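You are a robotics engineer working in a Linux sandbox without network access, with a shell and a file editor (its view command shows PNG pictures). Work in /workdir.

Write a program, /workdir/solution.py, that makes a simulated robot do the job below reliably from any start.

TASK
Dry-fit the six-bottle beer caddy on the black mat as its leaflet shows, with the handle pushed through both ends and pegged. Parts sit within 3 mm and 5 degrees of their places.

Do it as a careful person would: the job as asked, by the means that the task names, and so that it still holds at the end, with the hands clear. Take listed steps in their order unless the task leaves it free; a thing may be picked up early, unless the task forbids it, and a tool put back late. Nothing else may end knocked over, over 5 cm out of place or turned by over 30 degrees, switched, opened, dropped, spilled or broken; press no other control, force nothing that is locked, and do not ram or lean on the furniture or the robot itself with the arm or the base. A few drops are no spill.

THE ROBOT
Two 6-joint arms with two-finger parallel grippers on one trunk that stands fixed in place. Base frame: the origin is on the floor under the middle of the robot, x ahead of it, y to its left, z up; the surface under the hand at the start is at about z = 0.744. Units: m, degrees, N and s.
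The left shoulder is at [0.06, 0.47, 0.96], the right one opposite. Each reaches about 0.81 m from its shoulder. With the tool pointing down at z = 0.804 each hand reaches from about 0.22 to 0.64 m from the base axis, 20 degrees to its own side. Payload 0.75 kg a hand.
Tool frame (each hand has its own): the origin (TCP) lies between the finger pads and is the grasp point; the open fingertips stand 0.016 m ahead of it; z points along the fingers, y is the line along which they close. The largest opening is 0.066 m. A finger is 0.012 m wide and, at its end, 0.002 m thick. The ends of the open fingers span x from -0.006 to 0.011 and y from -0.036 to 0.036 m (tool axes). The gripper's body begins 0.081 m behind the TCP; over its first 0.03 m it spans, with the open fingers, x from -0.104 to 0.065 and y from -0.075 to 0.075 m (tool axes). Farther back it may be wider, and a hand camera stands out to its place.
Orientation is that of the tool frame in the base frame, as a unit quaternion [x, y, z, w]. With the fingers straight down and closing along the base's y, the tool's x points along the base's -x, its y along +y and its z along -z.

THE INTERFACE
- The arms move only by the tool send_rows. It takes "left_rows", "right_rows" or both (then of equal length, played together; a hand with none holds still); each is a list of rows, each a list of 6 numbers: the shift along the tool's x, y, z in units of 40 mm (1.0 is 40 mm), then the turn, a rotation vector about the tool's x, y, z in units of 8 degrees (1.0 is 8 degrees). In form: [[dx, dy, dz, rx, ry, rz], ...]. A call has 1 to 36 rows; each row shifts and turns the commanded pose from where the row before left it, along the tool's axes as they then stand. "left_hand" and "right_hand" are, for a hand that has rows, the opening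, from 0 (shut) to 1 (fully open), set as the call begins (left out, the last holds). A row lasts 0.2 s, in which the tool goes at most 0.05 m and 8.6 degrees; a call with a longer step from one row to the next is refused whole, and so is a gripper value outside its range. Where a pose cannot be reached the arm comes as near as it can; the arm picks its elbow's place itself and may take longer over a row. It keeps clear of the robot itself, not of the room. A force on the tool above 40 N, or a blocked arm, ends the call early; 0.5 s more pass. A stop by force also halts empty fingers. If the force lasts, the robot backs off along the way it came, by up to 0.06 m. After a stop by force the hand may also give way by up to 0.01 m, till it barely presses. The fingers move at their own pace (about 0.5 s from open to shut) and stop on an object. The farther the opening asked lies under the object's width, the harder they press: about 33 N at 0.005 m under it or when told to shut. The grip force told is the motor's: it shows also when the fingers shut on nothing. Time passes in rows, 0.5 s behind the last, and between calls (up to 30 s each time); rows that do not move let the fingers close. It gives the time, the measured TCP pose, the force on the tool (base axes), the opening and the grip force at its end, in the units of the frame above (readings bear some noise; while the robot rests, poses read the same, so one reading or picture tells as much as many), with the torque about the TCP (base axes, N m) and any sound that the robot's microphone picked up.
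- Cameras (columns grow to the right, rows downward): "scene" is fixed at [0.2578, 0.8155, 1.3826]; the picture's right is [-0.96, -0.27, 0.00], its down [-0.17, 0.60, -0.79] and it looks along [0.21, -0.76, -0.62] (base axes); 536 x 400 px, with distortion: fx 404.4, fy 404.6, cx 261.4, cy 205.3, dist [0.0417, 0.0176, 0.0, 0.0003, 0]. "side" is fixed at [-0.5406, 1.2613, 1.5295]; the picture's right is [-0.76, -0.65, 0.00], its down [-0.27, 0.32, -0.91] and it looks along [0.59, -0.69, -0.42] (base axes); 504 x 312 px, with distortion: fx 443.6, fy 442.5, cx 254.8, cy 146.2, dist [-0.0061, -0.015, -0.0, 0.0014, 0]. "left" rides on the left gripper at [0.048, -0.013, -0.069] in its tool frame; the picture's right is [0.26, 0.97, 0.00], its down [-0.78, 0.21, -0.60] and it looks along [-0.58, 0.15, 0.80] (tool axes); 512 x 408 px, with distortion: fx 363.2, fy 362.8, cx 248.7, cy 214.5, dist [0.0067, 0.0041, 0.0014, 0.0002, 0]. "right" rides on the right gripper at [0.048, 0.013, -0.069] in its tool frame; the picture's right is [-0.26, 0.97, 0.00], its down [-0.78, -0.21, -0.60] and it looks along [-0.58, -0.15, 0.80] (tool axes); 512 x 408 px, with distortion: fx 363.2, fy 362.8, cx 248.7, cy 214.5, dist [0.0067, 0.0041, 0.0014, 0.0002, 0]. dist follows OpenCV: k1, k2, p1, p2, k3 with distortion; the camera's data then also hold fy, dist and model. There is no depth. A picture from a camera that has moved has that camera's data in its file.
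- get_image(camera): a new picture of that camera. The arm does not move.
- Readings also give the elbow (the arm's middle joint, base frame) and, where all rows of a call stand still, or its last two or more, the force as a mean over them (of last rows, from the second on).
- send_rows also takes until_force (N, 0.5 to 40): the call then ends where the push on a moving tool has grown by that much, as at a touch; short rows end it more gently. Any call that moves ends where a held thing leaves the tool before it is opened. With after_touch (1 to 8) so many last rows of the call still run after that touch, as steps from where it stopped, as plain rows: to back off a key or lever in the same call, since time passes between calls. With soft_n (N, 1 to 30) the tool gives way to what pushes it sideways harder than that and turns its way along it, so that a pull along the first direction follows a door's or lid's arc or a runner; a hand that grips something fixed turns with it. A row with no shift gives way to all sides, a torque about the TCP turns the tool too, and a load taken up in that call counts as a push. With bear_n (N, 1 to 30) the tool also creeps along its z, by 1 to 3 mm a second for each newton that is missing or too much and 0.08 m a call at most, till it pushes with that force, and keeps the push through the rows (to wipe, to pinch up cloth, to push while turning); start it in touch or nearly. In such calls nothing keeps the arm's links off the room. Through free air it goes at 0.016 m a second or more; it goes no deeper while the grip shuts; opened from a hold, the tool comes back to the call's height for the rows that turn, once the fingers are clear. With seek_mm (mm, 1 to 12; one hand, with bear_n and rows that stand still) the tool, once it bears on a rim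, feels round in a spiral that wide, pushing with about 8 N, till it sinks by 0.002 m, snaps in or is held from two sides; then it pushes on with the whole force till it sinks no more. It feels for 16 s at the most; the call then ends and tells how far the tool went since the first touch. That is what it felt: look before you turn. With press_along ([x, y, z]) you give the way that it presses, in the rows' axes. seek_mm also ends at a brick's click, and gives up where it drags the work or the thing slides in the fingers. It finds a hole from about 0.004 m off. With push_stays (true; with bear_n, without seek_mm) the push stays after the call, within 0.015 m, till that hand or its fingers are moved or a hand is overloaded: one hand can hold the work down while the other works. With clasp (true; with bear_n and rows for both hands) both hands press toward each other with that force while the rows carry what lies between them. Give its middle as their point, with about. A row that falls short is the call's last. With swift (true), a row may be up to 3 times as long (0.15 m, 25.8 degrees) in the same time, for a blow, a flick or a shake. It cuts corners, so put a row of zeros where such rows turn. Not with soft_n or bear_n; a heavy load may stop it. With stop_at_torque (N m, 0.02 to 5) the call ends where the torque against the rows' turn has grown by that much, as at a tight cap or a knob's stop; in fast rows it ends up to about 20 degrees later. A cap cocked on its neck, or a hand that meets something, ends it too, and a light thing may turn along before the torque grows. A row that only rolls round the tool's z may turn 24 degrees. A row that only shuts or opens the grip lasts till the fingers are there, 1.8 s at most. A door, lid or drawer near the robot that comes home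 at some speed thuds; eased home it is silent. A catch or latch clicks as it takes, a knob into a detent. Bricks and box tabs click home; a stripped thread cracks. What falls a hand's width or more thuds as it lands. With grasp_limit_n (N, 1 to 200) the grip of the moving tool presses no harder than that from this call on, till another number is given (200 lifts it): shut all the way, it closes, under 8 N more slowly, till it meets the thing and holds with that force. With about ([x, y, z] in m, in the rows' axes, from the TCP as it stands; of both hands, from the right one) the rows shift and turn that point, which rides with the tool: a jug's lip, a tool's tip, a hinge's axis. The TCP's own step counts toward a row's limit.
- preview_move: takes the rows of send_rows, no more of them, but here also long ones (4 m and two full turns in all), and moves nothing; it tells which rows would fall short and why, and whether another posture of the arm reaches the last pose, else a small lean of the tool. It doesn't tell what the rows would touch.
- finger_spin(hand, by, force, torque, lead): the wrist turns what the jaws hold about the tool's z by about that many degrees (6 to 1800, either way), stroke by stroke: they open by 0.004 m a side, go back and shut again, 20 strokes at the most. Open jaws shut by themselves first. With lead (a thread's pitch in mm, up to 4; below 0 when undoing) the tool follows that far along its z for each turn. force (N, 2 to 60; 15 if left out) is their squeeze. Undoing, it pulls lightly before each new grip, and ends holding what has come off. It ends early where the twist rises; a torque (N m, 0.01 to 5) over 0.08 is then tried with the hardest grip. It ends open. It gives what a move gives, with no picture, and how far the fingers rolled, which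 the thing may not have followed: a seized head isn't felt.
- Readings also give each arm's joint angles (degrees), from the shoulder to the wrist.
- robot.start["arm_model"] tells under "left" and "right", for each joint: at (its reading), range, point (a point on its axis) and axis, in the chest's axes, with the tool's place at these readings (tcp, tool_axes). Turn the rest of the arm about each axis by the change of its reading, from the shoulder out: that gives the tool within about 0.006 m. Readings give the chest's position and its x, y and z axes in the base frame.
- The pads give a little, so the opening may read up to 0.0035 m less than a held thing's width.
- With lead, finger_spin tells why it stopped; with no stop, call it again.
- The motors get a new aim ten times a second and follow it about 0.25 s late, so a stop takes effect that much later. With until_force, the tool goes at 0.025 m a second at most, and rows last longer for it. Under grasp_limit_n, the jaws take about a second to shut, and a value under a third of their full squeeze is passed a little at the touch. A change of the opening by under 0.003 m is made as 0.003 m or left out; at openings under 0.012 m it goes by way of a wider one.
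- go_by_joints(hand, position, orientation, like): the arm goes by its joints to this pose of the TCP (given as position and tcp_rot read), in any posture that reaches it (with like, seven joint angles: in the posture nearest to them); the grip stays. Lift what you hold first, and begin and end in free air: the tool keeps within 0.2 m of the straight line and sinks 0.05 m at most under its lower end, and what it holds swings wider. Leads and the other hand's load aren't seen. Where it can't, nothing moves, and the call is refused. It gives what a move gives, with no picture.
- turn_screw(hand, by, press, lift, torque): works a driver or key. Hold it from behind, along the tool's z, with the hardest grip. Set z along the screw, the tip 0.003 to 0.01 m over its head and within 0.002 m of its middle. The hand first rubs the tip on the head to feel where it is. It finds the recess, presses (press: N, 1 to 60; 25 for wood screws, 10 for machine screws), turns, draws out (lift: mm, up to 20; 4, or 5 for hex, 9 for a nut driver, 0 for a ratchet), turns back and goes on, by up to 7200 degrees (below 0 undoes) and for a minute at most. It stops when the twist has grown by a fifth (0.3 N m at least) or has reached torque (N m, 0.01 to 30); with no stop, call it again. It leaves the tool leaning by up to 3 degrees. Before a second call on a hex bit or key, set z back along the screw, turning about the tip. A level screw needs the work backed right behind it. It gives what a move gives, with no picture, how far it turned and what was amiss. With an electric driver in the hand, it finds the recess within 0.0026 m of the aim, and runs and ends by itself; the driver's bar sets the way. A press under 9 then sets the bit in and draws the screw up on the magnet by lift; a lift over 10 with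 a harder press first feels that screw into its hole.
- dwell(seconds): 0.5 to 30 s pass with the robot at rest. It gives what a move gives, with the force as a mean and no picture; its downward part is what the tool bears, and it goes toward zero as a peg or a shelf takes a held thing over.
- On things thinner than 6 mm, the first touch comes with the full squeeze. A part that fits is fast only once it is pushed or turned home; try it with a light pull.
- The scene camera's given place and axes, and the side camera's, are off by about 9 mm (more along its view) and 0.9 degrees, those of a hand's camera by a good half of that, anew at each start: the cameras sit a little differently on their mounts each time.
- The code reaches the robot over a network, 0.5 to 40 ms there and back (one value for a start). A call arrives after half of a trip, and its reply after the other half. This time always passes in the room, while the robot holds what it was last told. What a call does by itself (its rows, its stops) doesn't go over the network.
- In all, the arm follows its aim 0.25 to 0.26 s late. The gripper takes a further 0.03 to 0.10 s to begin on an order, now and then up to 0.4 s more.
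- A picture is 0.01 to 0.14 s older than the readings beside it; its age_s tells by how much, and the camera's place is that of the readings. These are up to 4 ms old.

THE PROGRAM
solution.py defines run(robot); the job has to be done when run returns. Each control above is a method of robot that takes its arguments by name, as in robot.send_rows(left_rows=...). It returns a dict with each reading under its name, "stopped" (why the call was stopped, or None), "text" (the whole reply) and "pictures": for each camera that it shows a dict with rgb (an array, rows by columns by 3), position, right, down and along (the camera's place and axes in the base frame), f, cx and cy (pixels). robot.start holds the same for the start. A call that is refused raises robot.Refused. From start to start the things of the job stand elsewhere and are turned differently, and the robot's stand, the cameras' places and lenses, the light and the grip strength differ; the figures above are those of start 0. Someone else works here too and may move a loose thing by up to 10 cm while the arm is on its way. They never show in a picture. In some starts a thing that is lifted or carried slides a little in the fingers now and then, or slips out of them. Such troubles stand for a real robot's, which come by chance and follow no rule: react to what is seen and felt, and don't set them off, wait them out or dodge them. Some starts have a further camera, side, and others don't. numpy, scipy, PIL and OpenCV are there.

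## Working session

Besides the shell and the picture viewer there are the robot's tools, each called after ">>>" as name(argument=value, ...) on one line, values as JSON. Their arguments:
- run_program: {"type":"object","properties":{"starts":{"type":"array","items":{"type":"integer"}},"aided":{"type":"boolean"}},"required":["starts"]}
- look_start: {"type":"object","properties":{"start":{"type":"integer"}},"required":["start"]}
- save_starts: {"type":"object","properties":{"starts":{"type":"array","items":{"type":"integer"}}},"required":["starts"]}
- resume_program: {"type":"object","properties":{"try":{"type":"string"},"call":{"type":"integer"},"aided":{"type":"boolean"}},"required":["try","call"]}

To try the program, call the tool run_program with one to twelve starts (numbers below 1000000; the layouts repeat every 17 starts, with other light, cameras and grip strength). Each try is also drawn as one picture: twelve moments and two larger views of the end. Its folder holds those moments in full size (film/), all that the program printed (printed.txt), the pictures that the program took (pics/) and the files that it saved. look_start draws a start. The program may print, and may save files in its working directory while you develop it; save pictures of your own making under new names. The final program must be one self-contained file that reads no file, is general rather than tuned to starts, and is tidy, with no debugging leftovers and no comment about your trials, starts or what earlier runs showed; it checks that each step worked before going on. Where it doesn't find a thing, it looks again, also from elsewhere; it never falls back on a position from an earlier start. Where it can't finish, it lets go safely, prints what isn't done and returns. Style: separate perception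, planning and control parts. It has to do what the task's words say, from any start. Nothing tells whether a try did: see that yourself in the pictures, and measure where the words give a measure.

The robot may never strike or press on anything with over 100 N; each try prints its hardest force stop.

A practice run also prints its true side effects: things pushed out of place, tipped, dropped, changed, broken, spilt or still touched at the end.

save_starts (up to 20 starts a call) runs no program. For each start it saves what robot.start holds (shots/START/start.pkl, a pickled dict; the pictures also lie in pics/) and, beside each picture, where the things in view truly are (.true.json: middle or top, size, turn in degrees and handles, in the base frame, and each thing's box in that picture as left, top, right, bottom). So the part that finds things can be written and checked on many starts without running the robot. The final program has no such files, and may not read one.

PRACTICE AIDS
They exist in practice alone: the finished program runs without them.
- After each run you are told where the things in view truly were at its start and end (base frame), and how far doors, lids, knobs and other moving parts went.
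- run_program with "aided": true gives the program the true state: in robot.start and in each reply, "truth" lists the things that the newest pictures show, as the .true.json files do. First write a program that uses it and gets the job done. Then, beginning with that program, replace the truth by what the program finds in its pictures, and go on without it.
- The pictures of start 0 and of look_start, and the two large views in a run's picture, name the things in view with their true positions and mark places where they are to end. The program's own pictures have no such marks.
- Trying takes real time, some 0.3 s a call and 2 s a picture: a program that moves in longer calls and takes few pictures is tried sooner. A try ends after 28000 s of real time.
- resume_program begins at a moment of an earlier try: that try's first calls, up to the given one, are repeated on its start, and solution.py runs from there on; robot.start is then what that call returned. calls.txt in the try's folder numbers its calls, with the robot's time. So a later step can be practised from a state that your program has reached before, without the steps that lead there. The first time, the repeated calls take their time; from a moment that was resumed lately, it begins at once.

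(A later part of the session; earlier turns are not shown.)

```bash
cd /workdir; mkdir -p v; python3 - <<'E'
import cv2,numpy as np
for g in range(3):
    ims=[]
    for s in range(g*6,min(17,g*6+6)):
        im=cv2.imread(f'shots/{s}/pics/000_scene.png')
        print(s,im.shape)
        c=np.zeros((480,640,3),np.uint8); h,w=im.shape[:2]; c[:min(h,480),:min(w,640)]=im[:480,:640]
        cv2.putText(c,str(s),(5,25),0,1,(0,255,0),2)
        ims.append(c)
    while len(ims)<6: ims.append(np.zeros_like(c))
    cv2.imwrite(f'v/sc{g}.png',np.vstack([np.hstack(ims[:3]),np.hstack(ims[3:])]))
E
```

```text
0 (400, 536, 3)
1 (400, 536, 3)
2 (400, 536, 3)
3 (400, 536, 3)
4 (400, 536, 3)
5 (400, 536, 3)
6 (400, 536, 3)
7 (400, 536, 3)
8 (400, 536, 3)
9 (400, 536, 3)
10 (400, 536, 3)
11 (400, 536, 3)
12 (400, 536, 3)
13 (400, 536, 3)
14 (400, 536, 3)
15 (400, 536, 3)
16 (400, 536, 3)
```

View /workdir/v/sc0.png

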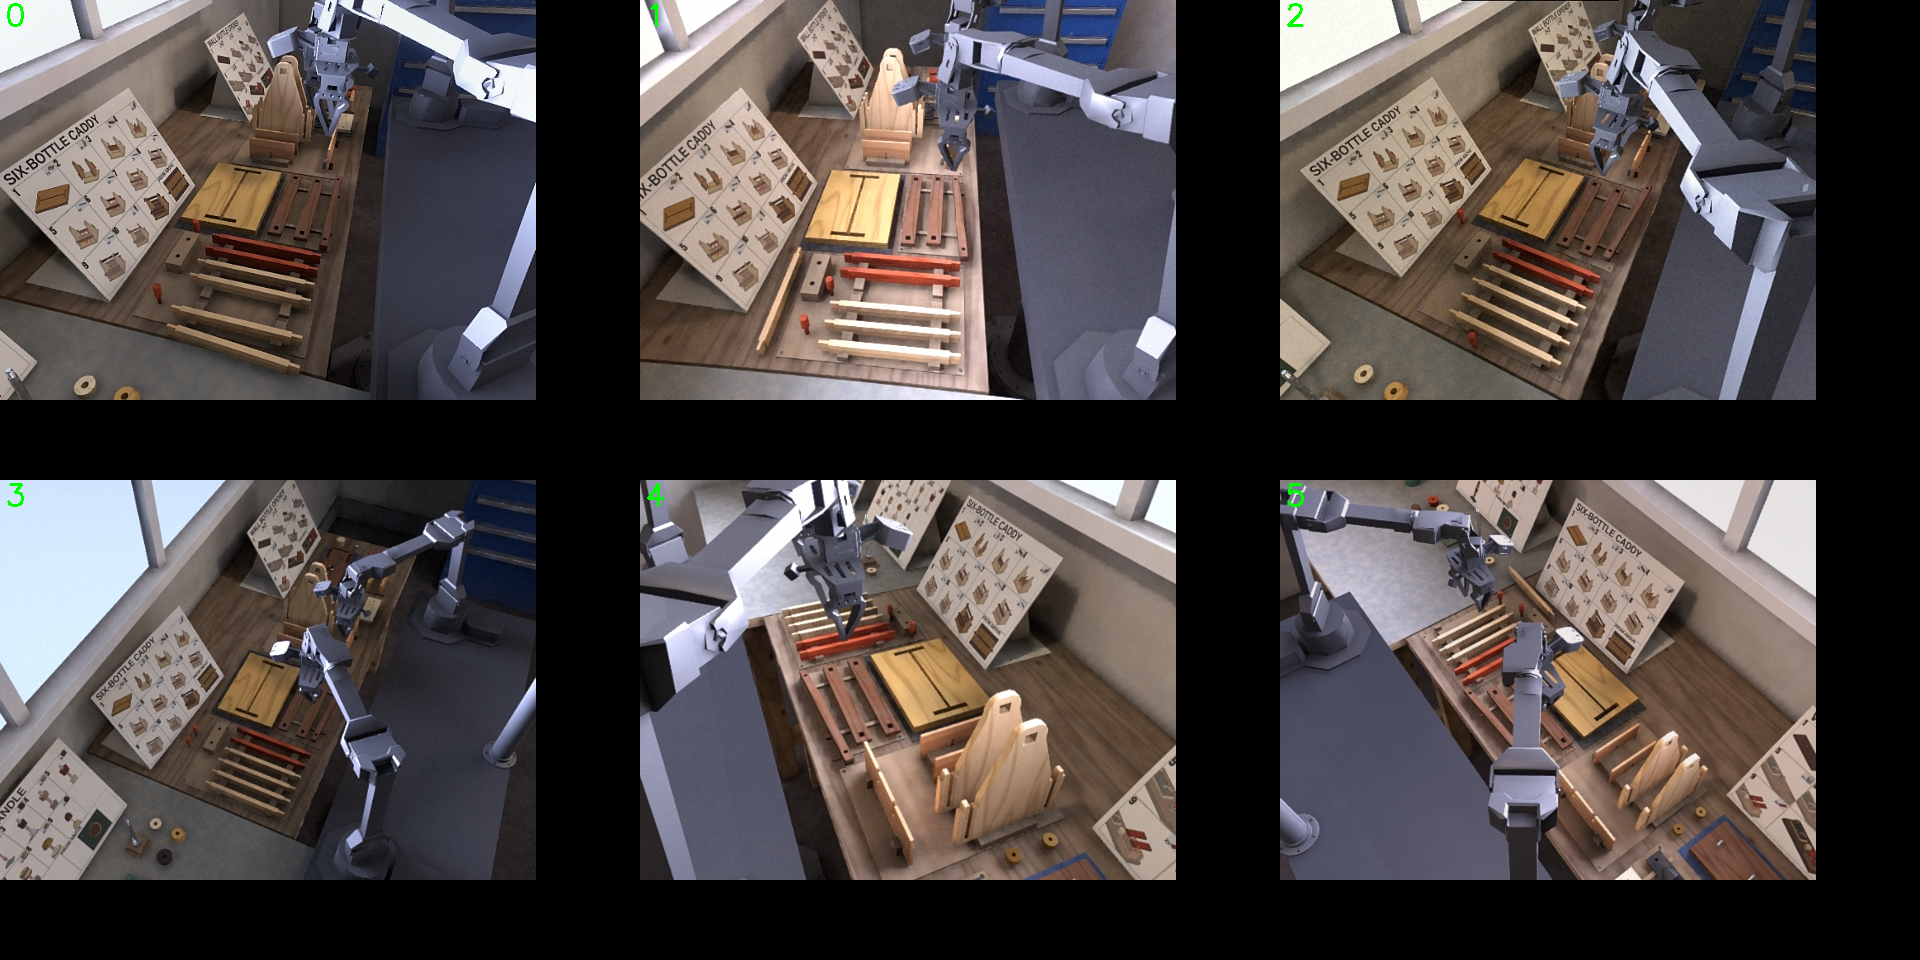

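View /workdir/v/sc1.png

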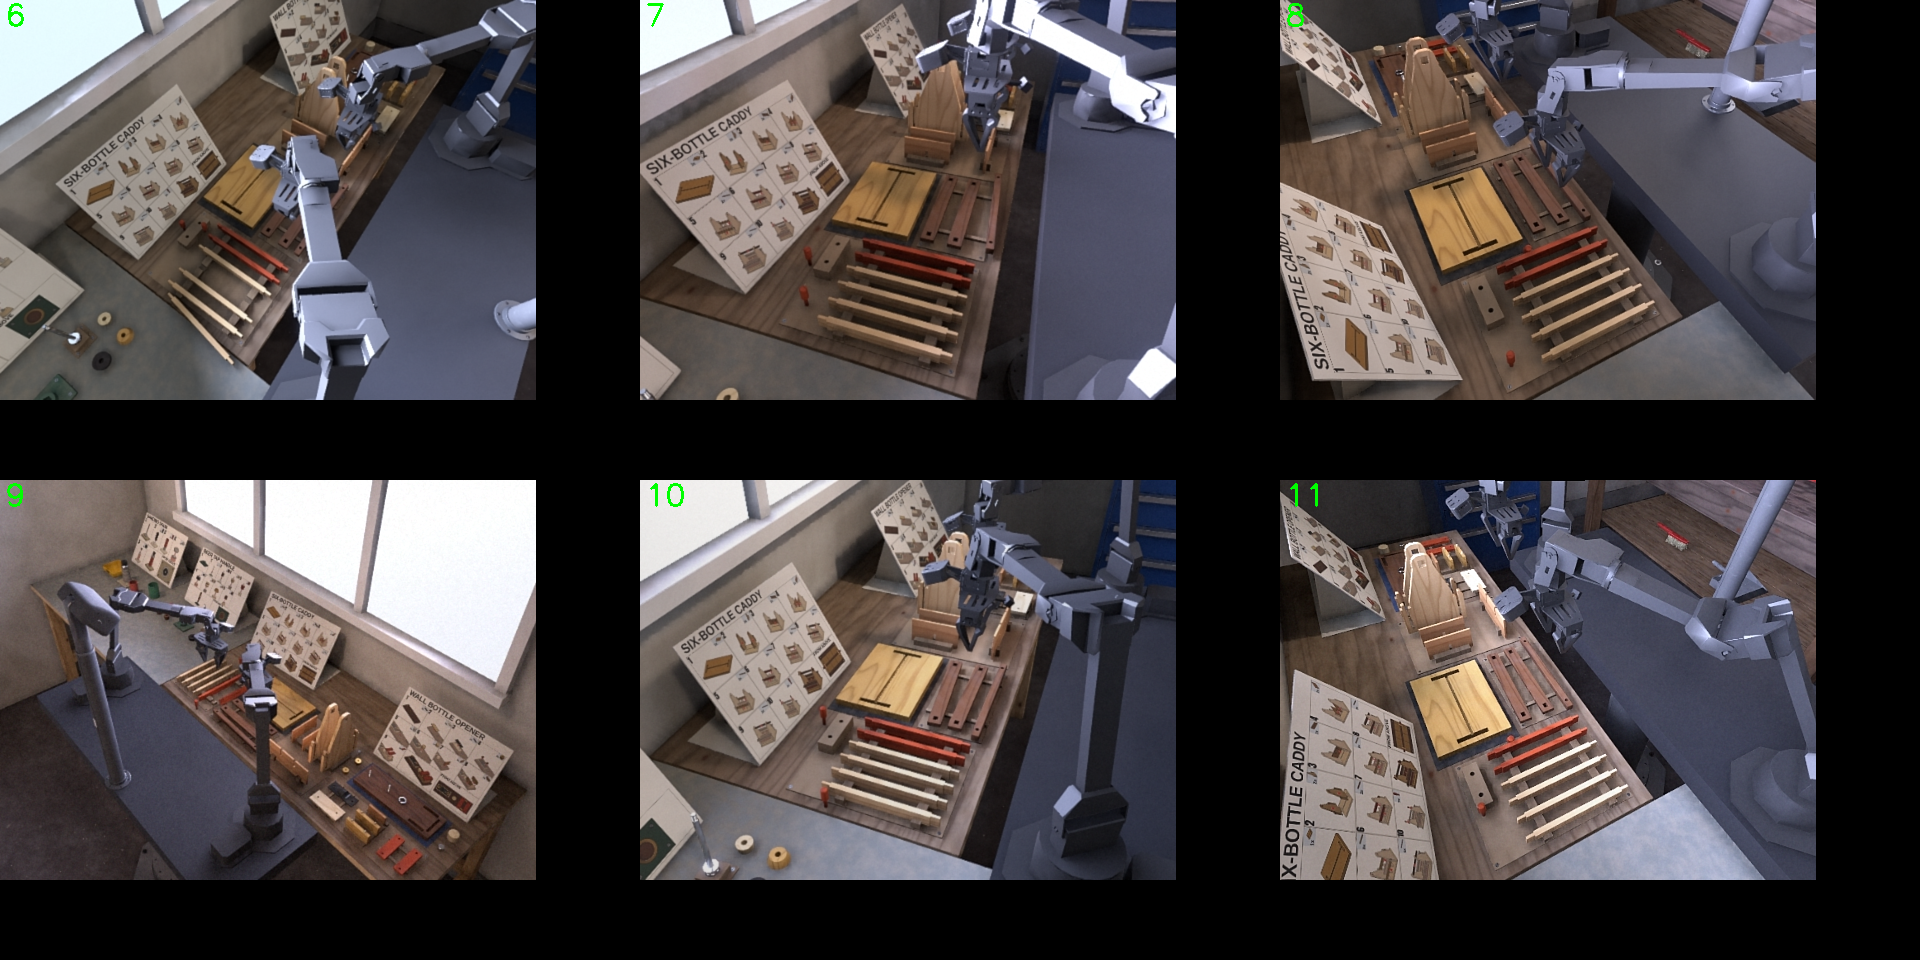

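View /workdir/v/sc2.png

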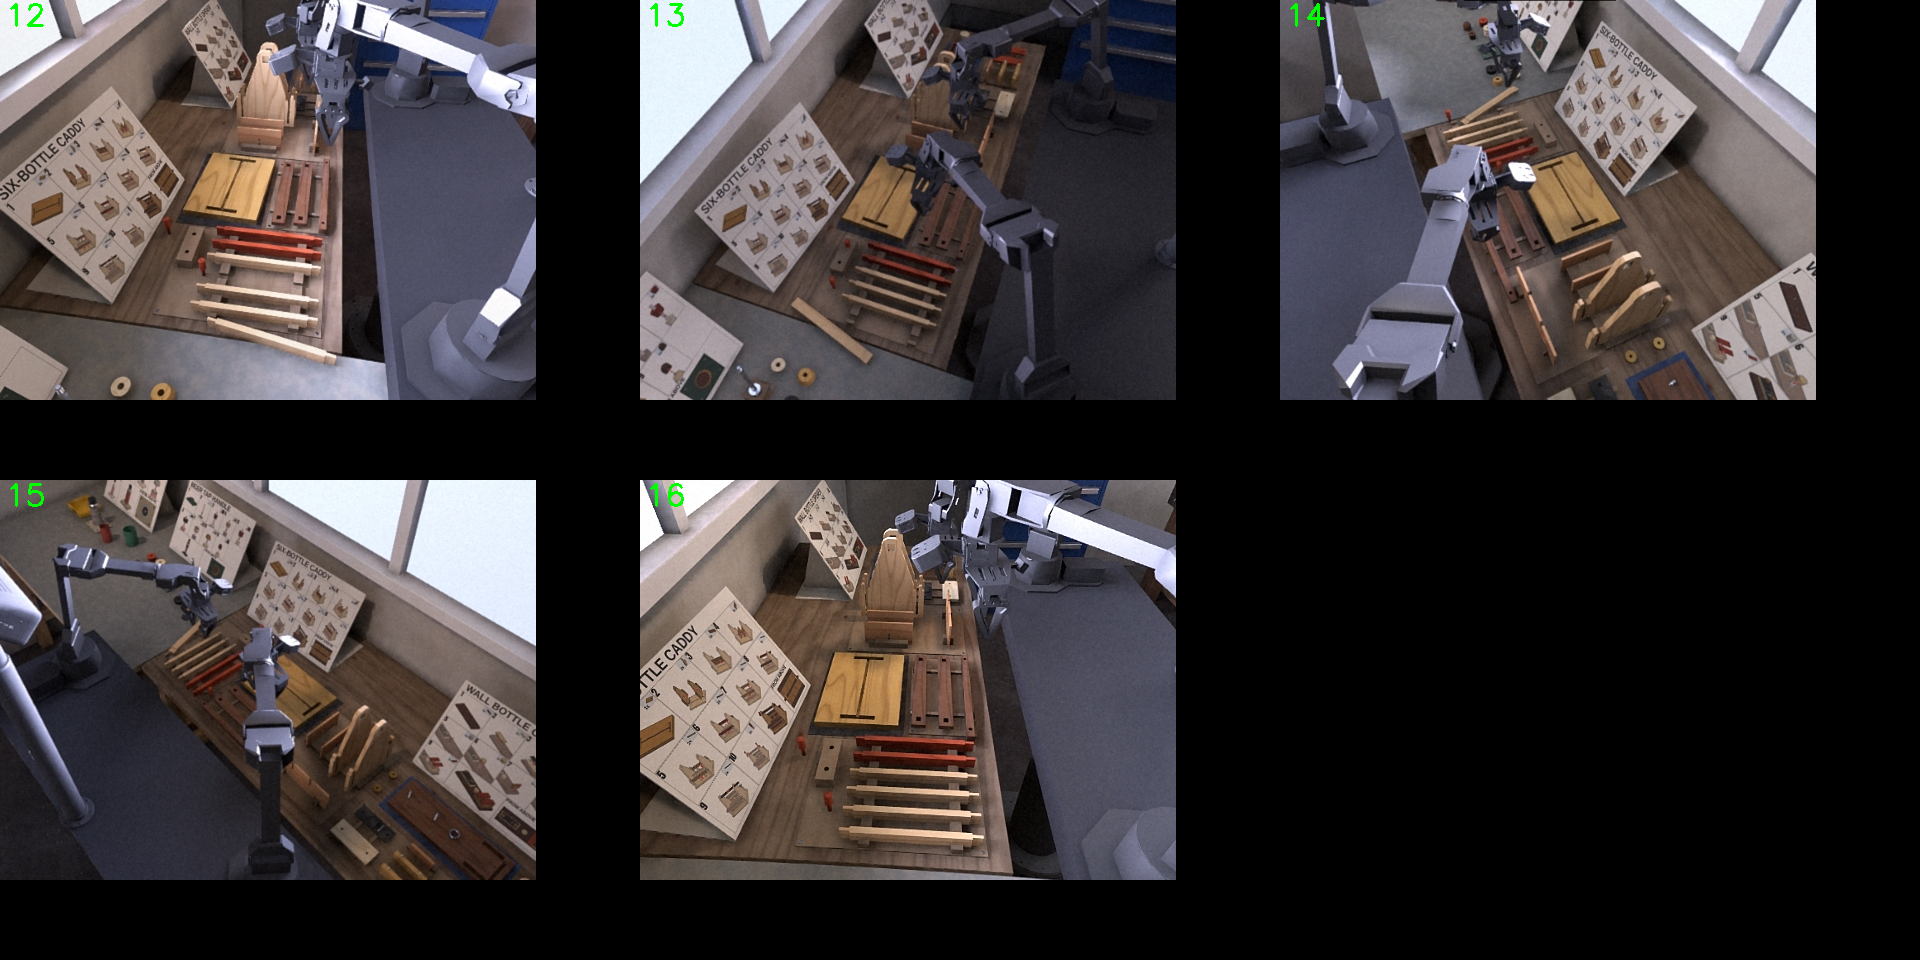

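>>> look_start(start=4)

```text
clock: 0.0
left_position: [0.3337, 0.1161, 1.0508]
left_tcp_rot: [0.001, 1.0, 0.007, -0.005]
left_contact_force: [0.5, 0.2, 0.2]
left_moment: [0.0, 0.0, 0.0]
left_gripper_width: 0.0659
left_grip_force: 0.0
left_joint angles: [52.3, 18.6, 0.0, 66.6, 0.0, 95.8, 52.1]
left_elbow: [0.1531, 0.35, 1.2249]
right_position: [0.3171, -0.1546, 1.0656]
right_tcp_rot: [-0.002, 1.0, -0.006, -0.004]
right_contact_force: [0.2, 0.2, -0.8]
right_moment: [0.01, -0.04, -0.01]
right_gripper_width: 0.0659
right_grip_force: 0.1
right_joint angles: [50.8, 10.0, 0.0, 76.2, 0.0, 94.7, 50.6]
right_elbow: [0.1299, -0.3841, 1.2449]
chest position: [0.0, -0.0002, 0.96]
chest axes: [[1.0, 0.0004, 0.0], [-0.0004, 1.0, 0.0], [0.0, 0.0, 1.0]]
pictures: runs/002_start4/pics/000_scene.png, runs/002_start4/pics/000_right.png, runs/002_start4/pics/000_left.png, runs/002_start4/pics/000_side.png
```

```bash
cd /workdir; ls -R runs; cat > up.py <<'E'
import sys,cv2
# up.py in out scale [x0 y0 x1 y1]
im=cv2.imread(sys.argv[1]); s=float(sys.argv[3])
if len(sys.argv)>4:
    x0,y0,x1,y1=map(int,sys.argv[4:8]); im=im[y0:y1,x0:x1]
cv2.imwrite(sys.argv[2],cv2.resize(im,None,fx=s,fy=s,interpolation=cv2.INTER_CUBIC))
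E
python3 up.py runs/002_start4/pics/000_scene.png v/a.png 3
```

```text
runs:
002_start4

runs/002_start4:
pics

runs/002_start4/pics:
000_left.json
000_left.png
000_right.json
000_right.png
000_scene.json
000_scene.png
000_side.json
000_side.png
```

View /workdir/v/a.png

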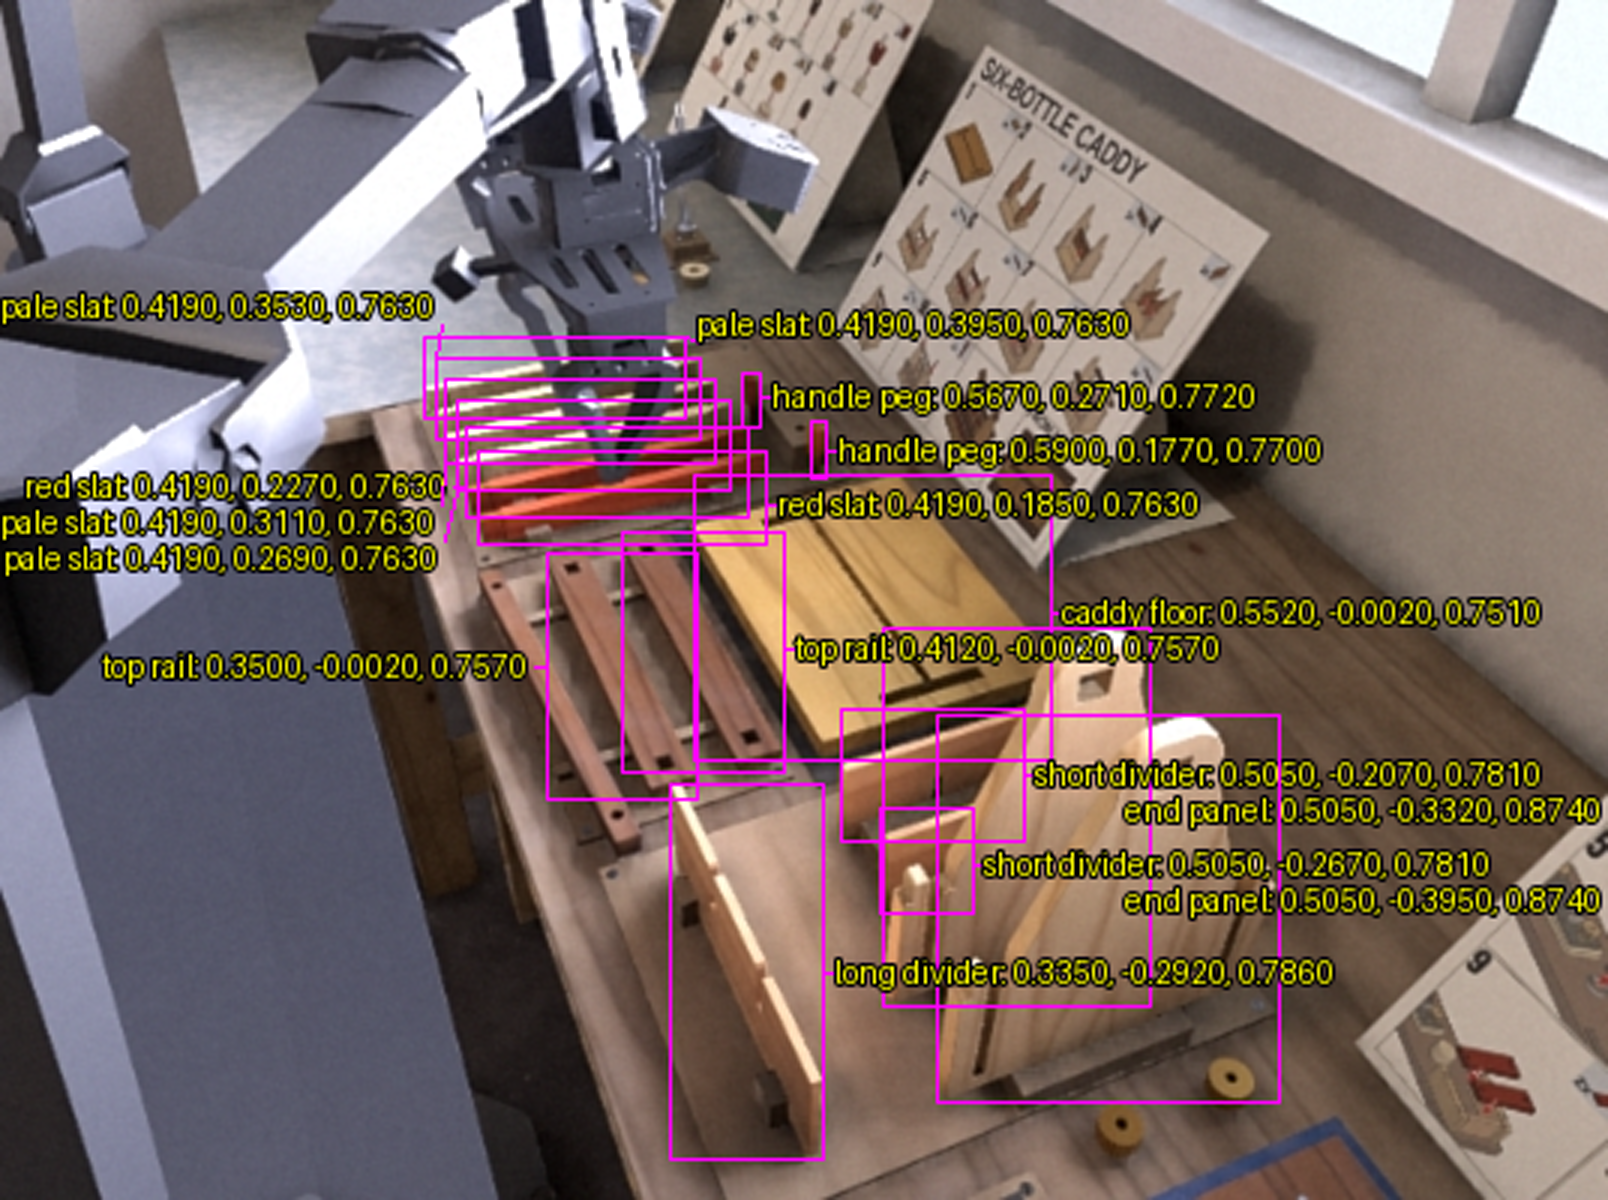

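```bash
cd /workdir; mkdir -p dev; cat > solution.py <<'E'
import numpy as np, pickle
from scipy.spatial.transform import Rotation as Ro
LOG=[]
def pose(r,h):
    return np.array(r[h+'_position']),Ro.from_quat(r[h+'_tcp_rot']).as_matrix()
def rows_to(p0,R0,p1,R1,step=0.04,ang=7.5):
    rv=Ro.from_matrix(R0.T@R1).as_rotvec()
    n=int(max(1,np.ceil(np.linalg.norm(p1-p0)/step),np.ceil(np.degrees(np.linalg.norm(rv))/ang)))
    rows=[];R=R0
    for i in range(n):
        rows.append(list(R.T@(p1-p0)/n/0.04)+list(np.degrees(rv)/n/8))
        R=R@Ro.from_rotvec(rv/n).as_matrix()
    return rows
DOWN=np.diag([-1.,1,-1])
def ori(yaw=0,pitch=0,roll=0):
    return Ro.from_euler('ZYX',[yaw,-pitch,roll],degrees=True).as_matrix()@DOWN
def run(robot):
    st={'r':robot.start}
    def go(h,p,R,pic=True):
        p0,R0=pose(st['r'],h)
        r=robot.send_rows(**{h+'_rows':rows_to(p0,R0,np.array(p),R)+[[0]*6]*2})
        st['r']=r
        p1,R1=pose(r,h)
        print(h,p,'->',p1,np.degrees(Ro.from_matrix(R1@R.T).as_rotvec()).round(2),r['stopped'],list(r['pictures']))
        LOG.append(r)
        if pic:
            r=robot.get_image(camera=h); LOG.append(r)
    print([a for a in dir(robot) if not a.startswith('_')])
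    go('left',[0.45,0.2,1.0],ori(0,0))
    print(st['r']['text'])
    print(LOG[-1]['text'],LOG[-1].keys())
    go('left',[0.55,0.2,1.0],ori(0,10))
    go('left',[0.62,0.3,0.98],ori(0,10))
    go('left',[0.62,0.2,0.98],ori(0,10))
    go('left',[0.62,0.1,0.98],ori(0,10))
    go('left',[0.64,0.1,0.90],ori(0,10))
    go('left',[0.64,0.2,0.90],ori(0,10))
    go('left',[0.64,0.3,0.90],ori(0,10))
    pickle.dump(LOG,open('log.pkl','wb'))
E
```

```text
(no output)
```

>>> run_program(starts=[0], aided=true)

```text
start 0: the program ran to its end; ended at 10 s after 16 calls; force stops 0; side effects: none; picture: runs/003_start0/film.png
truly, at the start (base frame, m): caddy floor middle [0.552, -0.002, 0.751], turned -90.0 degrees; end panel middle [0.505, -0.332, 0.874], turned 0.0 degrees; pale slat middle [0.419, 0.395, 0.763], turned 0.0 degrees; red slat middle [0.419, 0.226, 0.763], turned 0.0 degrees; pale slat middle [0.419, 0.311, 0.763], turned 0.0 degrees; top rail middle [0.35, -0.002, 0.757], turned -90.0 degrees; short divider middle [0.505, -0.207, 0.781], turned 0.0 degrees; handle peg middle [0.581, 0.373, 0.77], turned -92.0 degrees; end panel middle [0.505, -0.396, 0.874], turned 0.0 degrees; pale slat middle [0.413, 0.436, 0.753], turned -4.0 degrees; red slat middle [0.419, 0.185, 0.763], turned 0.0 degrees; pale slat middle [0.419, 0.269, 0.763], turned 0.0 degrees; top rail middle [0.412, -0.002, 0.757], turned -90.0 degrees; short divider middle [0.505, -0.267, 0.781], turned 0.0 degrees; handle peg middle [0.586, 0.175, 0.77], turned 101.0 degrees; long divider middle [0.335, -0.293, 0.786], turned -90.0 degrees
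truly, at the end (base frame, m): caddy floor middle [0.552, -0.002, 0.751], turned -90.0 degrees; end panel middle [0.505, -0.332, 0.874], turned 0.0 degrees; pale slat middle [0.419, 0.395, 0.763], turned 0.0 degrees; red slat middle [0.419, 0.226, 0.763], turned 0.0 degrees; pale slat middle [0.419, 0.311, 0.763], turned 0.0 degrees; top rail middle [0.35, -0.002, 0.757], turned -90.0 degrees; short divider middle [0.505, -0.207, 0.781], turned 0.0 degrees; handle peg middle [0.581, 0.373, 0.77], turned -92.0 degrees; end panel middle [0.505, -0.396, 0.874], turned 0.0 degrees; pale slat middle [0.413, 0.436, 0.753], turned -4.0 degrees; red slat middle [0.419, 0.185, 0.763], turned 0.0 degrees; pale slat middle [0.419, 0.269, 0.763], turned 0.0 degrees; top rail middle [0.412, -0.002, 0.757], turned -90.0 degrees; short divider middle [0.505, -0.267, 0.781], turned 0.0 degrees; handle peg middle [0.586, 0.175, 0.77], turned 101.0 degrees; long divider middle [0.335, -0.293, 0.786], turned -90.0 degrees
['Refused', 'start']
left [0.45, 0.2, 1.0] -> [0.4473 0.2009 1.0009] [0.   0.23 0.23] None []
clock: 1.9
left_position: [0.4473, 0.2009, 1.0009]
left_tcp_rot: [-0.002, 1.0, 0.0, -0.002]
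left_contact_force: [-10.4, 8.3, -2.8]
left_mean force: [-10.2, 7.25, -2.29]
left_moment: [0.28, 0.26, -0.01]
left_gripper_width: 0.0661
left_grip_force: 0.0
left_joint angles: [34.7, 23.1, 0.0, 69.1, 0.2, 87.9, 34.8]
left_elbow: [0.2021, 0.3721, 1.2122]
right_position: [0.3821, -0.1649, 0.9826]
right_tcp_rot: [-0.003, 1.0, -0.004, -0.006]
right_contact_force: [-4.7, -3.2, -2.8]
right_mean force: [-4.0, -3.78, -2.37]
right_moment: [0.13, -0.16, 0.04]
right_gripper_width: 0.0661
right_grip_force: 0.1
right_joint angles: [43.4, 18.1, 0.0, 80.3, 0.1, 82.4, 43.0]
right_elbow: [0.1689, -0.367, 1.2272]
left joints allow a turn about the tool's z of: [210.0, -140.0]
chest position: [-0.0001, -0.0001, 0.9597]
chest axes: [[1.0, 0.0, 0.0], [0.0, 1.0, 0.0], [0.0, 0.0, 1.0]]
taken dict_keys(['stopped', 'text', 'taken', 'truth', 'pictures'])
left [0.55, 0.2, 1.0] -> [0.5521 0.1972 0.9997] [-0.76  0.13 -0.53] None []
left [0.62, 0.3, 0.98] -> [0.6199 0.3032 0.98  ] [0.3  0.02 0.49] None []
left [0.62, 0.2, 0.98] -> [0.6188 0.2557 0.9802] [-0.07 -0.21 -0.47] None []
left [0.62, 0.1, 0.98] -> [0.6186 0.2568 0.9692] [ 0.35  0.82 -0.08] None []
left [0.64, 0.1, 0.9] -> [0.6191 0.2539 0.9773] [-0.11 -0.21 -0.01] None []
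left [0.64, 0.2, 0.9] -> [0.6204 0.2406 0.9629] [-0.22 -0.44 -0.13] None []
left [0.64, 0.3, 0.9] -> [0.6389 0.3033 0.8806] [0.67 1.62 0.29] None []
```

```bash
cd /workdir; ls -R runs/003_start0 | head -80; cat runs/003_start0/calls.txt; cat > mont.py <<'E'
import sys,cv2,numpy as np,os
# mont.py out cols scale files...
out=sys.argv[1];cols=int(sys.argv[2]);s=float(sys.argv[3]);fs=sys.argv[4:]
ims=[]
for f in fs:
    im=cv2.imread(f); im=cv2.resize(im,None,fx=s,fy=s,interpolation=cv2.INTER_CUBIC if s>1 else cv2.INTER_AREA)
    cv2.putText(im,os.path.basename(f)[:-4],(4,16),0,0.55,(0,255,0),1); ims.append(im)
H=max(i.shape[0] for i in ims);W=max(i.shape[1] for i in ims)
rows=-(-len(ims)//cols); c=np.zeros((rows*H,cols*W,3),np.uint8)
for k,i in enumerate(ims): c[k//cols*H:k//cols*H+i.shape[0],k%cols*W:k%cols*W+i.shape[1]]=i
cv2.imwrite(out,c)
E
python3 mont.py v/a.png 3 1.2 $(ls runs/003_start0/pics/*left.png)
```

```text
runs/003_start0:
calls.txt
film
film.png
log.pkl
pics
printed.txt
solution.py

runs/003_start0/film:
00_0s.png
01_0s.png
02_0s.png
03_5s.png
04_5s.png
05_5s.png
06_5s.png
07_5s.png
08_5s.png
09_10s.png
10_10s.png
11_10s.png

runs/003_start0/pics:
000_left.json
000_left.png
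000_right.json
000_right.png
000_scene.json
000_scene.png
000_side.json
000_side.png
002_left.json
002_left.png
004_left.json
004_left.png
007_left.json
007_left.png
009_left.json
009_left.png
011_left.json
011_left.png
013_left.json
013_left.png
015_left.json
015_left.png
017_left.json
017_left.png
1 1.9 s send_rows
2 2.0 s get_image
3 3.5 s send_rows
4 3.5 s get_image
5 5.3 s send_rows
6 5.3 s get_image
7 6.2 s send_rows
8 6.2 s get_image
9 7.0 s send_rows
10 7.0 s get_image
11 7.7 s send_rows
12 7.7 s get_image
13 8.5 s send_rows
14 8.5 s get_image
15 10.1 s send_rows
16 10.2 s get_image
```

View /workdir/v/a.png

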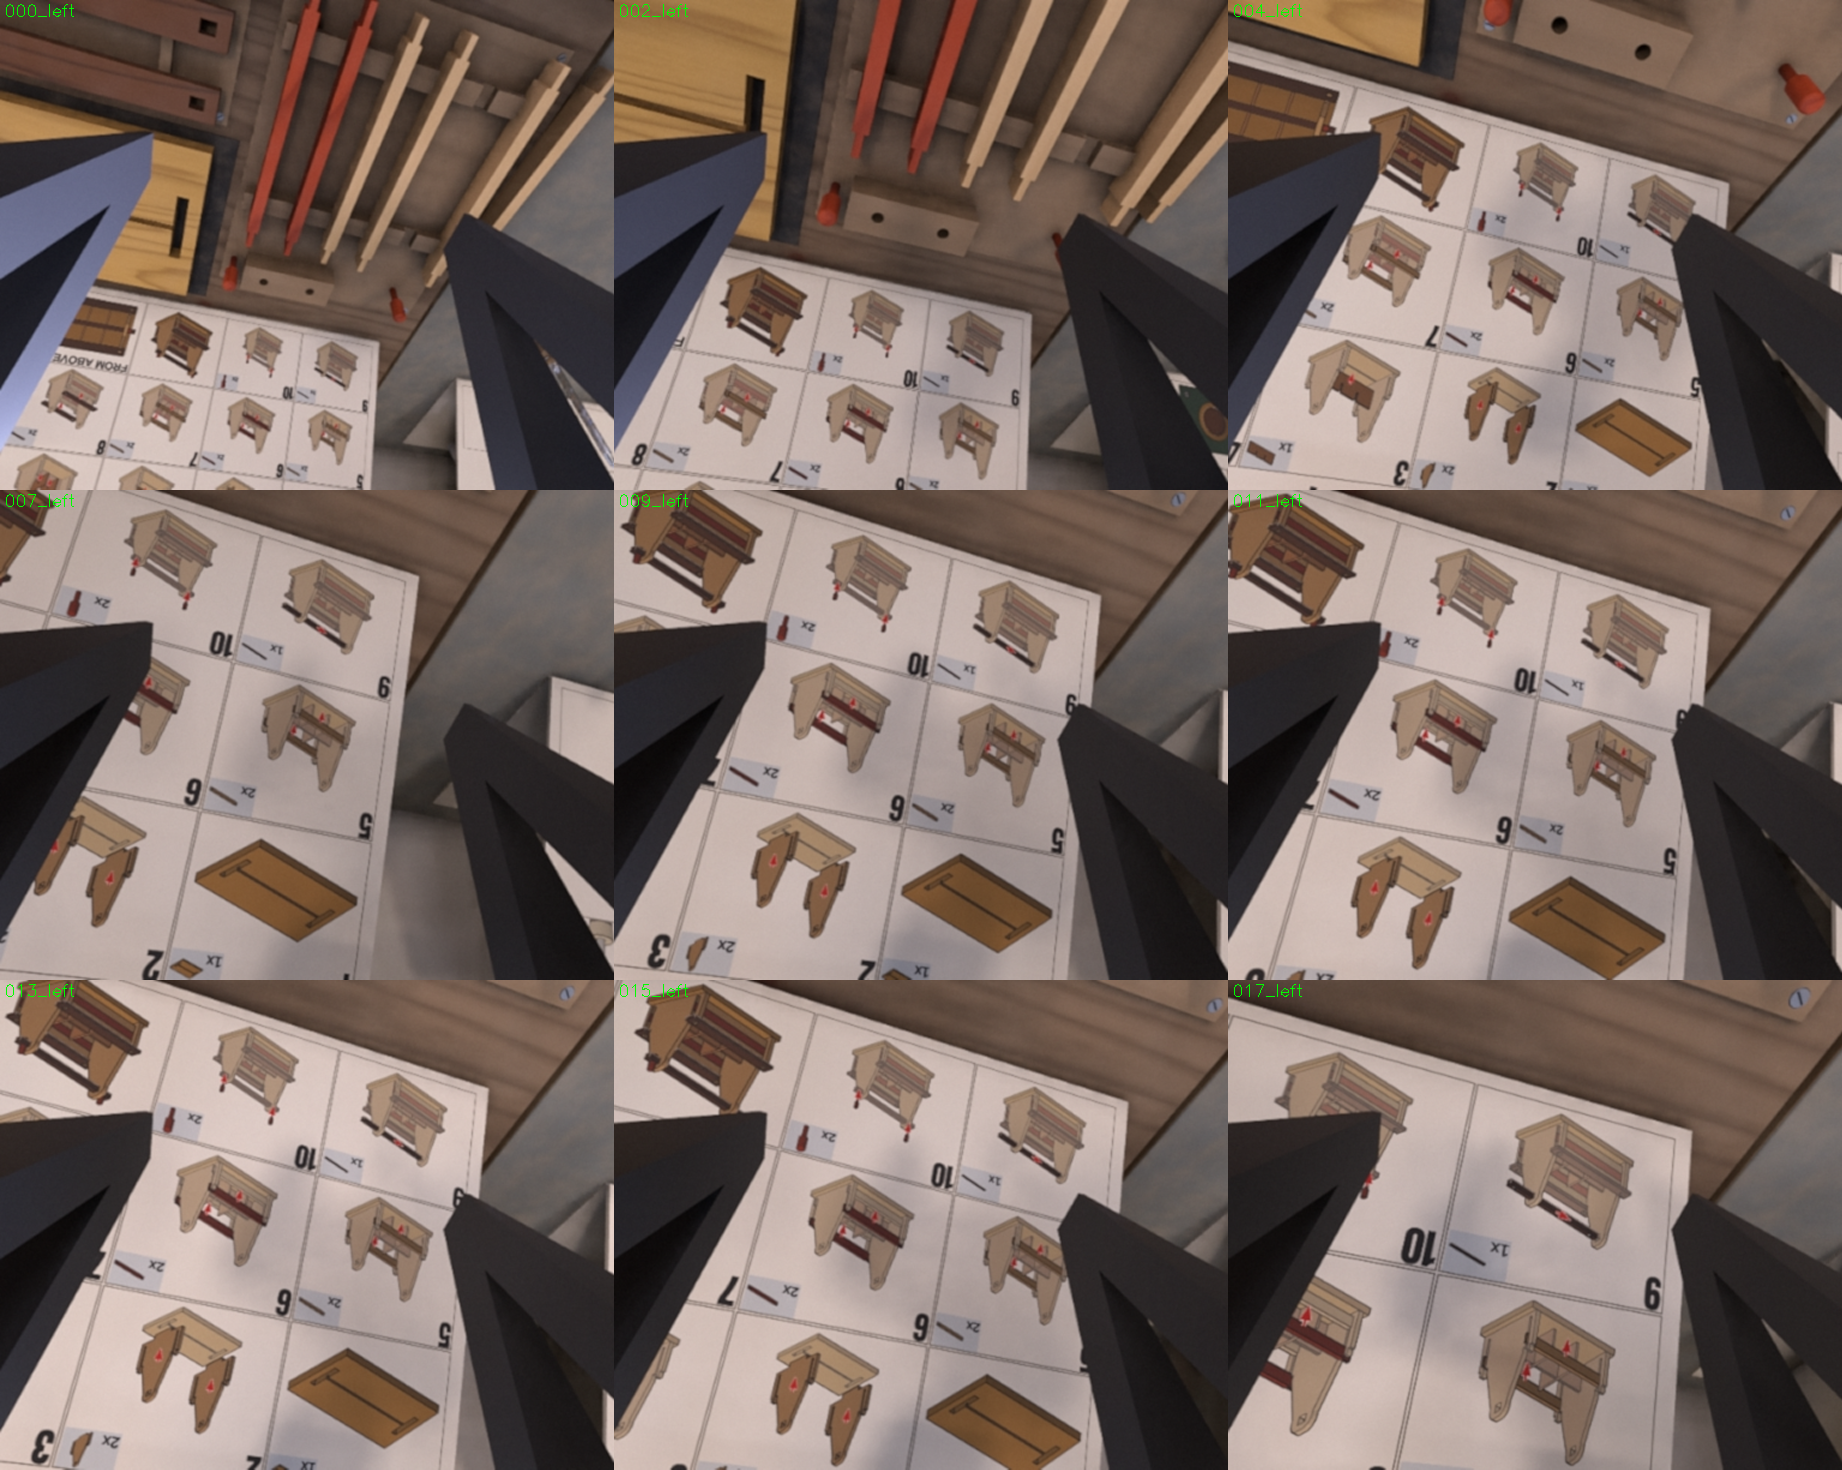

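View /workdir/runs/003_start0/film.png

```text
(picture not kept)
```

```bash
cd /workdir; cat > dev/kin.py <<'E'
import numpy as np, pickle
from scipy.spatial.transform import Rotation as Ro
def rot(v): return Ro.from_rotvec(v).as_matrix()
def T_(R,p):
    T=np.eye(4);T[:3,:3]=R;T[:3,3]=p;return T
class Kin:
    def __init__(s,start,h):
        m=start['arm_model'][h]; k=[0,1,3,4,5,6]
        C=np.array(start['chest axes']).T; c=np.array(start['chest position'])
        s.q0=np.radians(np.array(m['at'])[k]); s.lim=np.radians(np.array(m['range'])[k])
        s.pt=np.array(m['point'])[k]@C.T+c; s.ax=np.array(m['axis'])[k]@C.T
        s.ax/=np.linalg.norm(s.ax,axis=1)[:,None]
        R=Ro.from_matrix(C@np.array(m['tool_axes']).T).as_matrix()
        s.T0=T_(R,C@np.array(m['tcp'])+c)
    def fk(s,q,full=False):
        T=np.eye(4);P=[];A=[]
        for i in range(6):
            P.append(T[:3,:3]@s.pt[i]+T[:3,3]);A.append(T[:3,:3]@s.ax[i])
            R=rot(s.ax[i]*(q[i]-s.q0[i])); T=T@T_(R,s.pt[i]-R@s.pt[i])
        T=T@s.T0
        return (T,np.array(P),np.array(A)) if full else T
    def jac(s,q):
        T,P,A=s.fk(q,True)
        return T,np.vstack([np.cross(A,T[:3,3]-P).T,A.T])
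    def ik(s,T,q=None):
        q=s.q0.copy() if q is None else np.array(q,float)
        for it in range(100):
            Tc,J=s.jac(q)
            e=np.r_[T[:3,3]-Tc[:3,3],Ro.from_matrix(T[:3,:3]@Tc[:3,:3].T).as_rotvec()]
            if np.abs(e).max()<1e-6: break
            W=np.array([1,1,1,.2,.2,.2])
            d=np.linalg.solve((J.T*W**2)@J+1e-5*np.eye(6),J.T@(W**2*e))
            d*=min(1,0.3/np.abs(d).max())
            q=np.clip(q+d,s.lim[:,0],s.lim[:,1])
        return q,np.linalg.norm(e[:3]),np.linalg.norm(e[3:])
if __name__=='__main__':
    np.set_printoptions(precision=4,suppress=True)
    for n in (0,4,11,14):
        st=pickle.load(open(f'shots/{n}/start.pkl','rb'))
        for h in('left','right'):
            k=Kin(st,h); T,P,A=k.fk(np.zeros(6),True)
            print(n,h,st['chest position']);print(np.c_[P,A]);print(T[:3])
            c=st['pictures'][h]; R=Ro.from_quat(st[h+'_tcp_rot']).as_matrix()
            print(R.T@(c['position']-st[h+'_position']),(R.T@np.c_[c['right'],c['down'],c['along']]).T.ravel(),c['f'],c['cx'],c['cy'],c['dist'],c['rgb'].shape)
E
python3 dev/kin.py
```

```text
0 left [-0.0001, -0.0001, 0.9597]
[[ 0.0599  0.4699  0.9117  0.      0.     -1.    ]
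 [ 0.0599  0.4699  0.9597 -0.      1.      0.    ]
 [ 0.1194  0.4699  1.2597 -0.      1.      0.    ]
 [ 0.1194  0.4699  1.4597  0.0002 -0.     -1.    ]
 [ 0.1194  0.4699  1.5597 -0.      1.     -0.    ]
 [ 0.1194  0.4699  1.6645  0.0002 -0.     -1.    ]]
[[ 1.      0.0007 -0.001   0.1193]
 [-0.0007  1.      0.      0.4699]
 [ 0.001  -0.      1.      1.7594]]
[ 0.0478 -0.0135 -0.0696] [ 0.2543  0.9672  0.0001 -0.7766  0.2043 -0.5959 -0.5763  0.1514  0.803 ] 363.2 248.7 214.5 [0.0067 0.0041 0.0014 0.0002 0.    ] (408, 512, 3)
0 right [-0.0001, -0.0001, 0.9597]
[[ 0.0599 -0.4701  0.9116  0.      0.      1.    ]
 [ 0.0599 -0.4701  0.9597  0.      1.      0.    ]
 [ 0.1195 -0.4701  1.2597  0.      1.     -0.    ]
 [ 0.1195 -0.4701  1.4597 -0.0001 -0.0001  1.    ]
 [ 0.1195 -0.4701  1.5597  0.      1.      0.    ]
 [ 0.1195 -0.4702  1.6644  0.     -0.0001  1.    ]]
[[ 1.     -0.0007 -0.0008  0.1195]
 [ 0.0007  1.     -0.     -0.4702]
 [ 0.0008  0.      1.      1.7594]]
[ 0.0478  0.0123 -0.0694] [-0.2585  0.966   0.0016 -0.7764 -0.2067 -0.5955 -0.5748 -0.1551  0.8034] 363.2 248.7 214.5 [0.0067 0.0041 0.0014 0.0002 0.    ] (408, 512, 3)
4 left [0.0, -0.0002, 0.96]
[[ 0.0598  0.4698  0.9119  0.      0.     -1.    ]
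 [ 0.0598  0.4698  0.96   -0.0004  1.      0.    ]
 [ 0.1193  0.4699  1.26   -0.0004  1.     -0.    ]
 [ 0.1193  0.4699  1.46   -0.      0.     -1.    ]
 [ 0.1194  0.4699  1.5601 -0.0005  1.      0.    ]
 [ 0.1194  0.4699  1.6648  0.      0.     -1.    ]]
[[ 1.      0.0004 -0.0008  0.1194]
 [-0.0004  1.     -0.      0.4699]
 [ 0.0008  0.      1.      1.7598]]
[ 0.0466 -0.0127 -0.0702] [ 0.2569  0.9665  0.0003 -0.7753  0.2063 -0.597  -0.577   0.1531  0.8022] 363.2 248.7 214.5 [0.0067 0.0041 0.0014 0.0002 0.    ] (408, 512, 3)
4 right [0.0, -0.0002, 0.96]
[[ 0.0602 -0.4702  0.912   0.      0.      1.    ]
 [ 0.0602 -0.4702  0.96   -0.0004  1.      0.    ]
 [ 0.1197 -0.4701  1.26   -0.0004  1.     -0.    ]
 [ 0.1197 -0.4702  1.46   -0.0001  0.      1.    ]
 [ 0.1197 -0.4702  1.56   -0.0003  1.      0.    ]
 [ 0.1196 -0.4701  1.6647 -0.0001 -0.      1.    ]]
[[ 1.     -0.0011 -0.0009  0.1195]
 [ 0.0011  1.     -0.     -0.4701]
 [ 0.0009  0.      1.      1.7597]]
[ 0.0472  0.0122 -0.0693] [-0.2555  0.9668  0.0007 -0.776  -0.2046 -0.5964 -0.5766 -0.1528  0.8026] 363.2 248.7 214.5 [0.0067 0.0041 0.0014 0.0002 0.    ] (408, 512, 3)
11 left [0.0, 0.0002, 0.9602]
[[ 0.0598  0.4702  0.9121  0.      0.     -1.    ]
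 [ 0.0598  0.4702  0.9602 -0.0004  1.      0.    ]
 [ 0.1194  0.4703  1.2602 -0.0004  1.     -0.    ]
 [ 0.1193  0.4703  1.4602 -0.0001 -0.     -1.    ]
 [ 0.1193  0.4703  1.5602 -0.0005  1.      0.    ]
 [ 0.1193  0.4702  1.6649 -0.0001  0.0001 -1.    ]]
[[ 1.      0.0005 -0.0007  0.1192]
 [-0.0005  1.     -0.      0.4703]
 [ 0.0007  0.      1.      1.7599]]
[ 0.0467 -0.0129 -0.07  ] [ 0.259   0.9659  0.0022 -0.7748  0.2091 -0.5967 -0.5769  0.1529  0.8025] 363.2 248.7 214.5 [0.0067 0.0041 0.0014 0.0002 0.    ] (408, 512, 3)
11 right [0.0, 0.0002, 0.9602]
[[ 0.0602 -0.4698  0.9122  0.      0.      1.    ]
 [ 0.0602 -0.4698  0.9602 -0.0004  1.      0.    ]
 [ 0.1198 -0.4697  1.2602 -0.0004  1.      0.    ]
 [ 0.1198 -0.4697  1.4602  0.0001  0.      1.    ]
 [ 0.1198 -0.4697  1.5602 -0.0003  1.      0.    ]
 [ 0.1198 -0.4697  1.6649  0.0001  0.      1.    ]]
[[ 1.     -0.0012 -0.0007  0.1198]
 [ 0.0012  1.     -0.     -0.4698]
 [ 0.0007  0.      1.      1.7599]]
[ 0.0478  0.0124 -0.0694] [-0.2556  0.9667  0.0019 -0.7754 -0.2038 -0.5977 -0.5775 -0.1543  0.8017] 363.2 248.7 214.5 [0.0067 0.0041 0.0014 0.0002 0.    ] (408, 512, 3)
14 left [-0.0001, 0.0001, 0.9601]
[[ 0.0599  0.4701  0.912   0.      0.     -1.    ]
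 [ 0.0599  0.4701  0.9601 -0.0001  1.      0.    ]
 [ 0.1194  0.4701  1.2601 -0.0001  1.     -0.    ]
 [ 0.1194  0.4701  1.4601 -0.      0.0001 -1.    ]
 [ 0.1194  0.4701  1.5601 -0.0001  1.      0.    ]
 [ 0.1194  0.4701  1.6649  0.      0.0001 -1.    ]]
[[ 1.      0.0008 -0.0008  0.1193]
 [-0.0008  1.     -0.0001  0.4701]
 [ 0.0008  0.0001  1.      1.7598]]
[ 0.0487 -0.0131 -0.07  ] [ 0.255   0.967   0.0002 -0.7761  0.2048 -0.5965 -0.5767  0.1519  0.8027] 363.2 248.7 214.5 [0.0067 0.0041 0.0014 0.0002 0.    ] (408, 512, 3)
14 right [-0.0001, 0.0001, 0.9601]
[[ 0.0599 -0.4699  0.9121  0.      0.      1.    ]
 [ 0.0599 -0.4699  0.9601 -0.      1.      0.    ]
 [ 0.1195 -0.4699  1.2601 -0.      1.      0.    ]
 [ 0.1196 -0.4699  1.4601  0.0001 -0.      1.    ]
 [ 0.1196 -0.4699  1.56   -0.      1.      0.    ]
 [ 0.1196 -0.4699  1.6647  0.0001  0.0001  1.    ]]
[[ 1.     -0.0009 -0.0007  0.1195]
 [ 0.0009  1.      0.0001 -0.4699]
 [ 0.0007 -0.0001  1.      1.7597]]
[ 0.0478  0.0128 -0.0697] [-0.2581  0.9661 -0.0012 -0.7757 -0.2079 -0.5957 -0.5759 -0.1528  0.8031] 363.2 248.7 214.5 [0.0067 0.0041 0.0014 0.0002 0.    ] (408, 512, 3)
```

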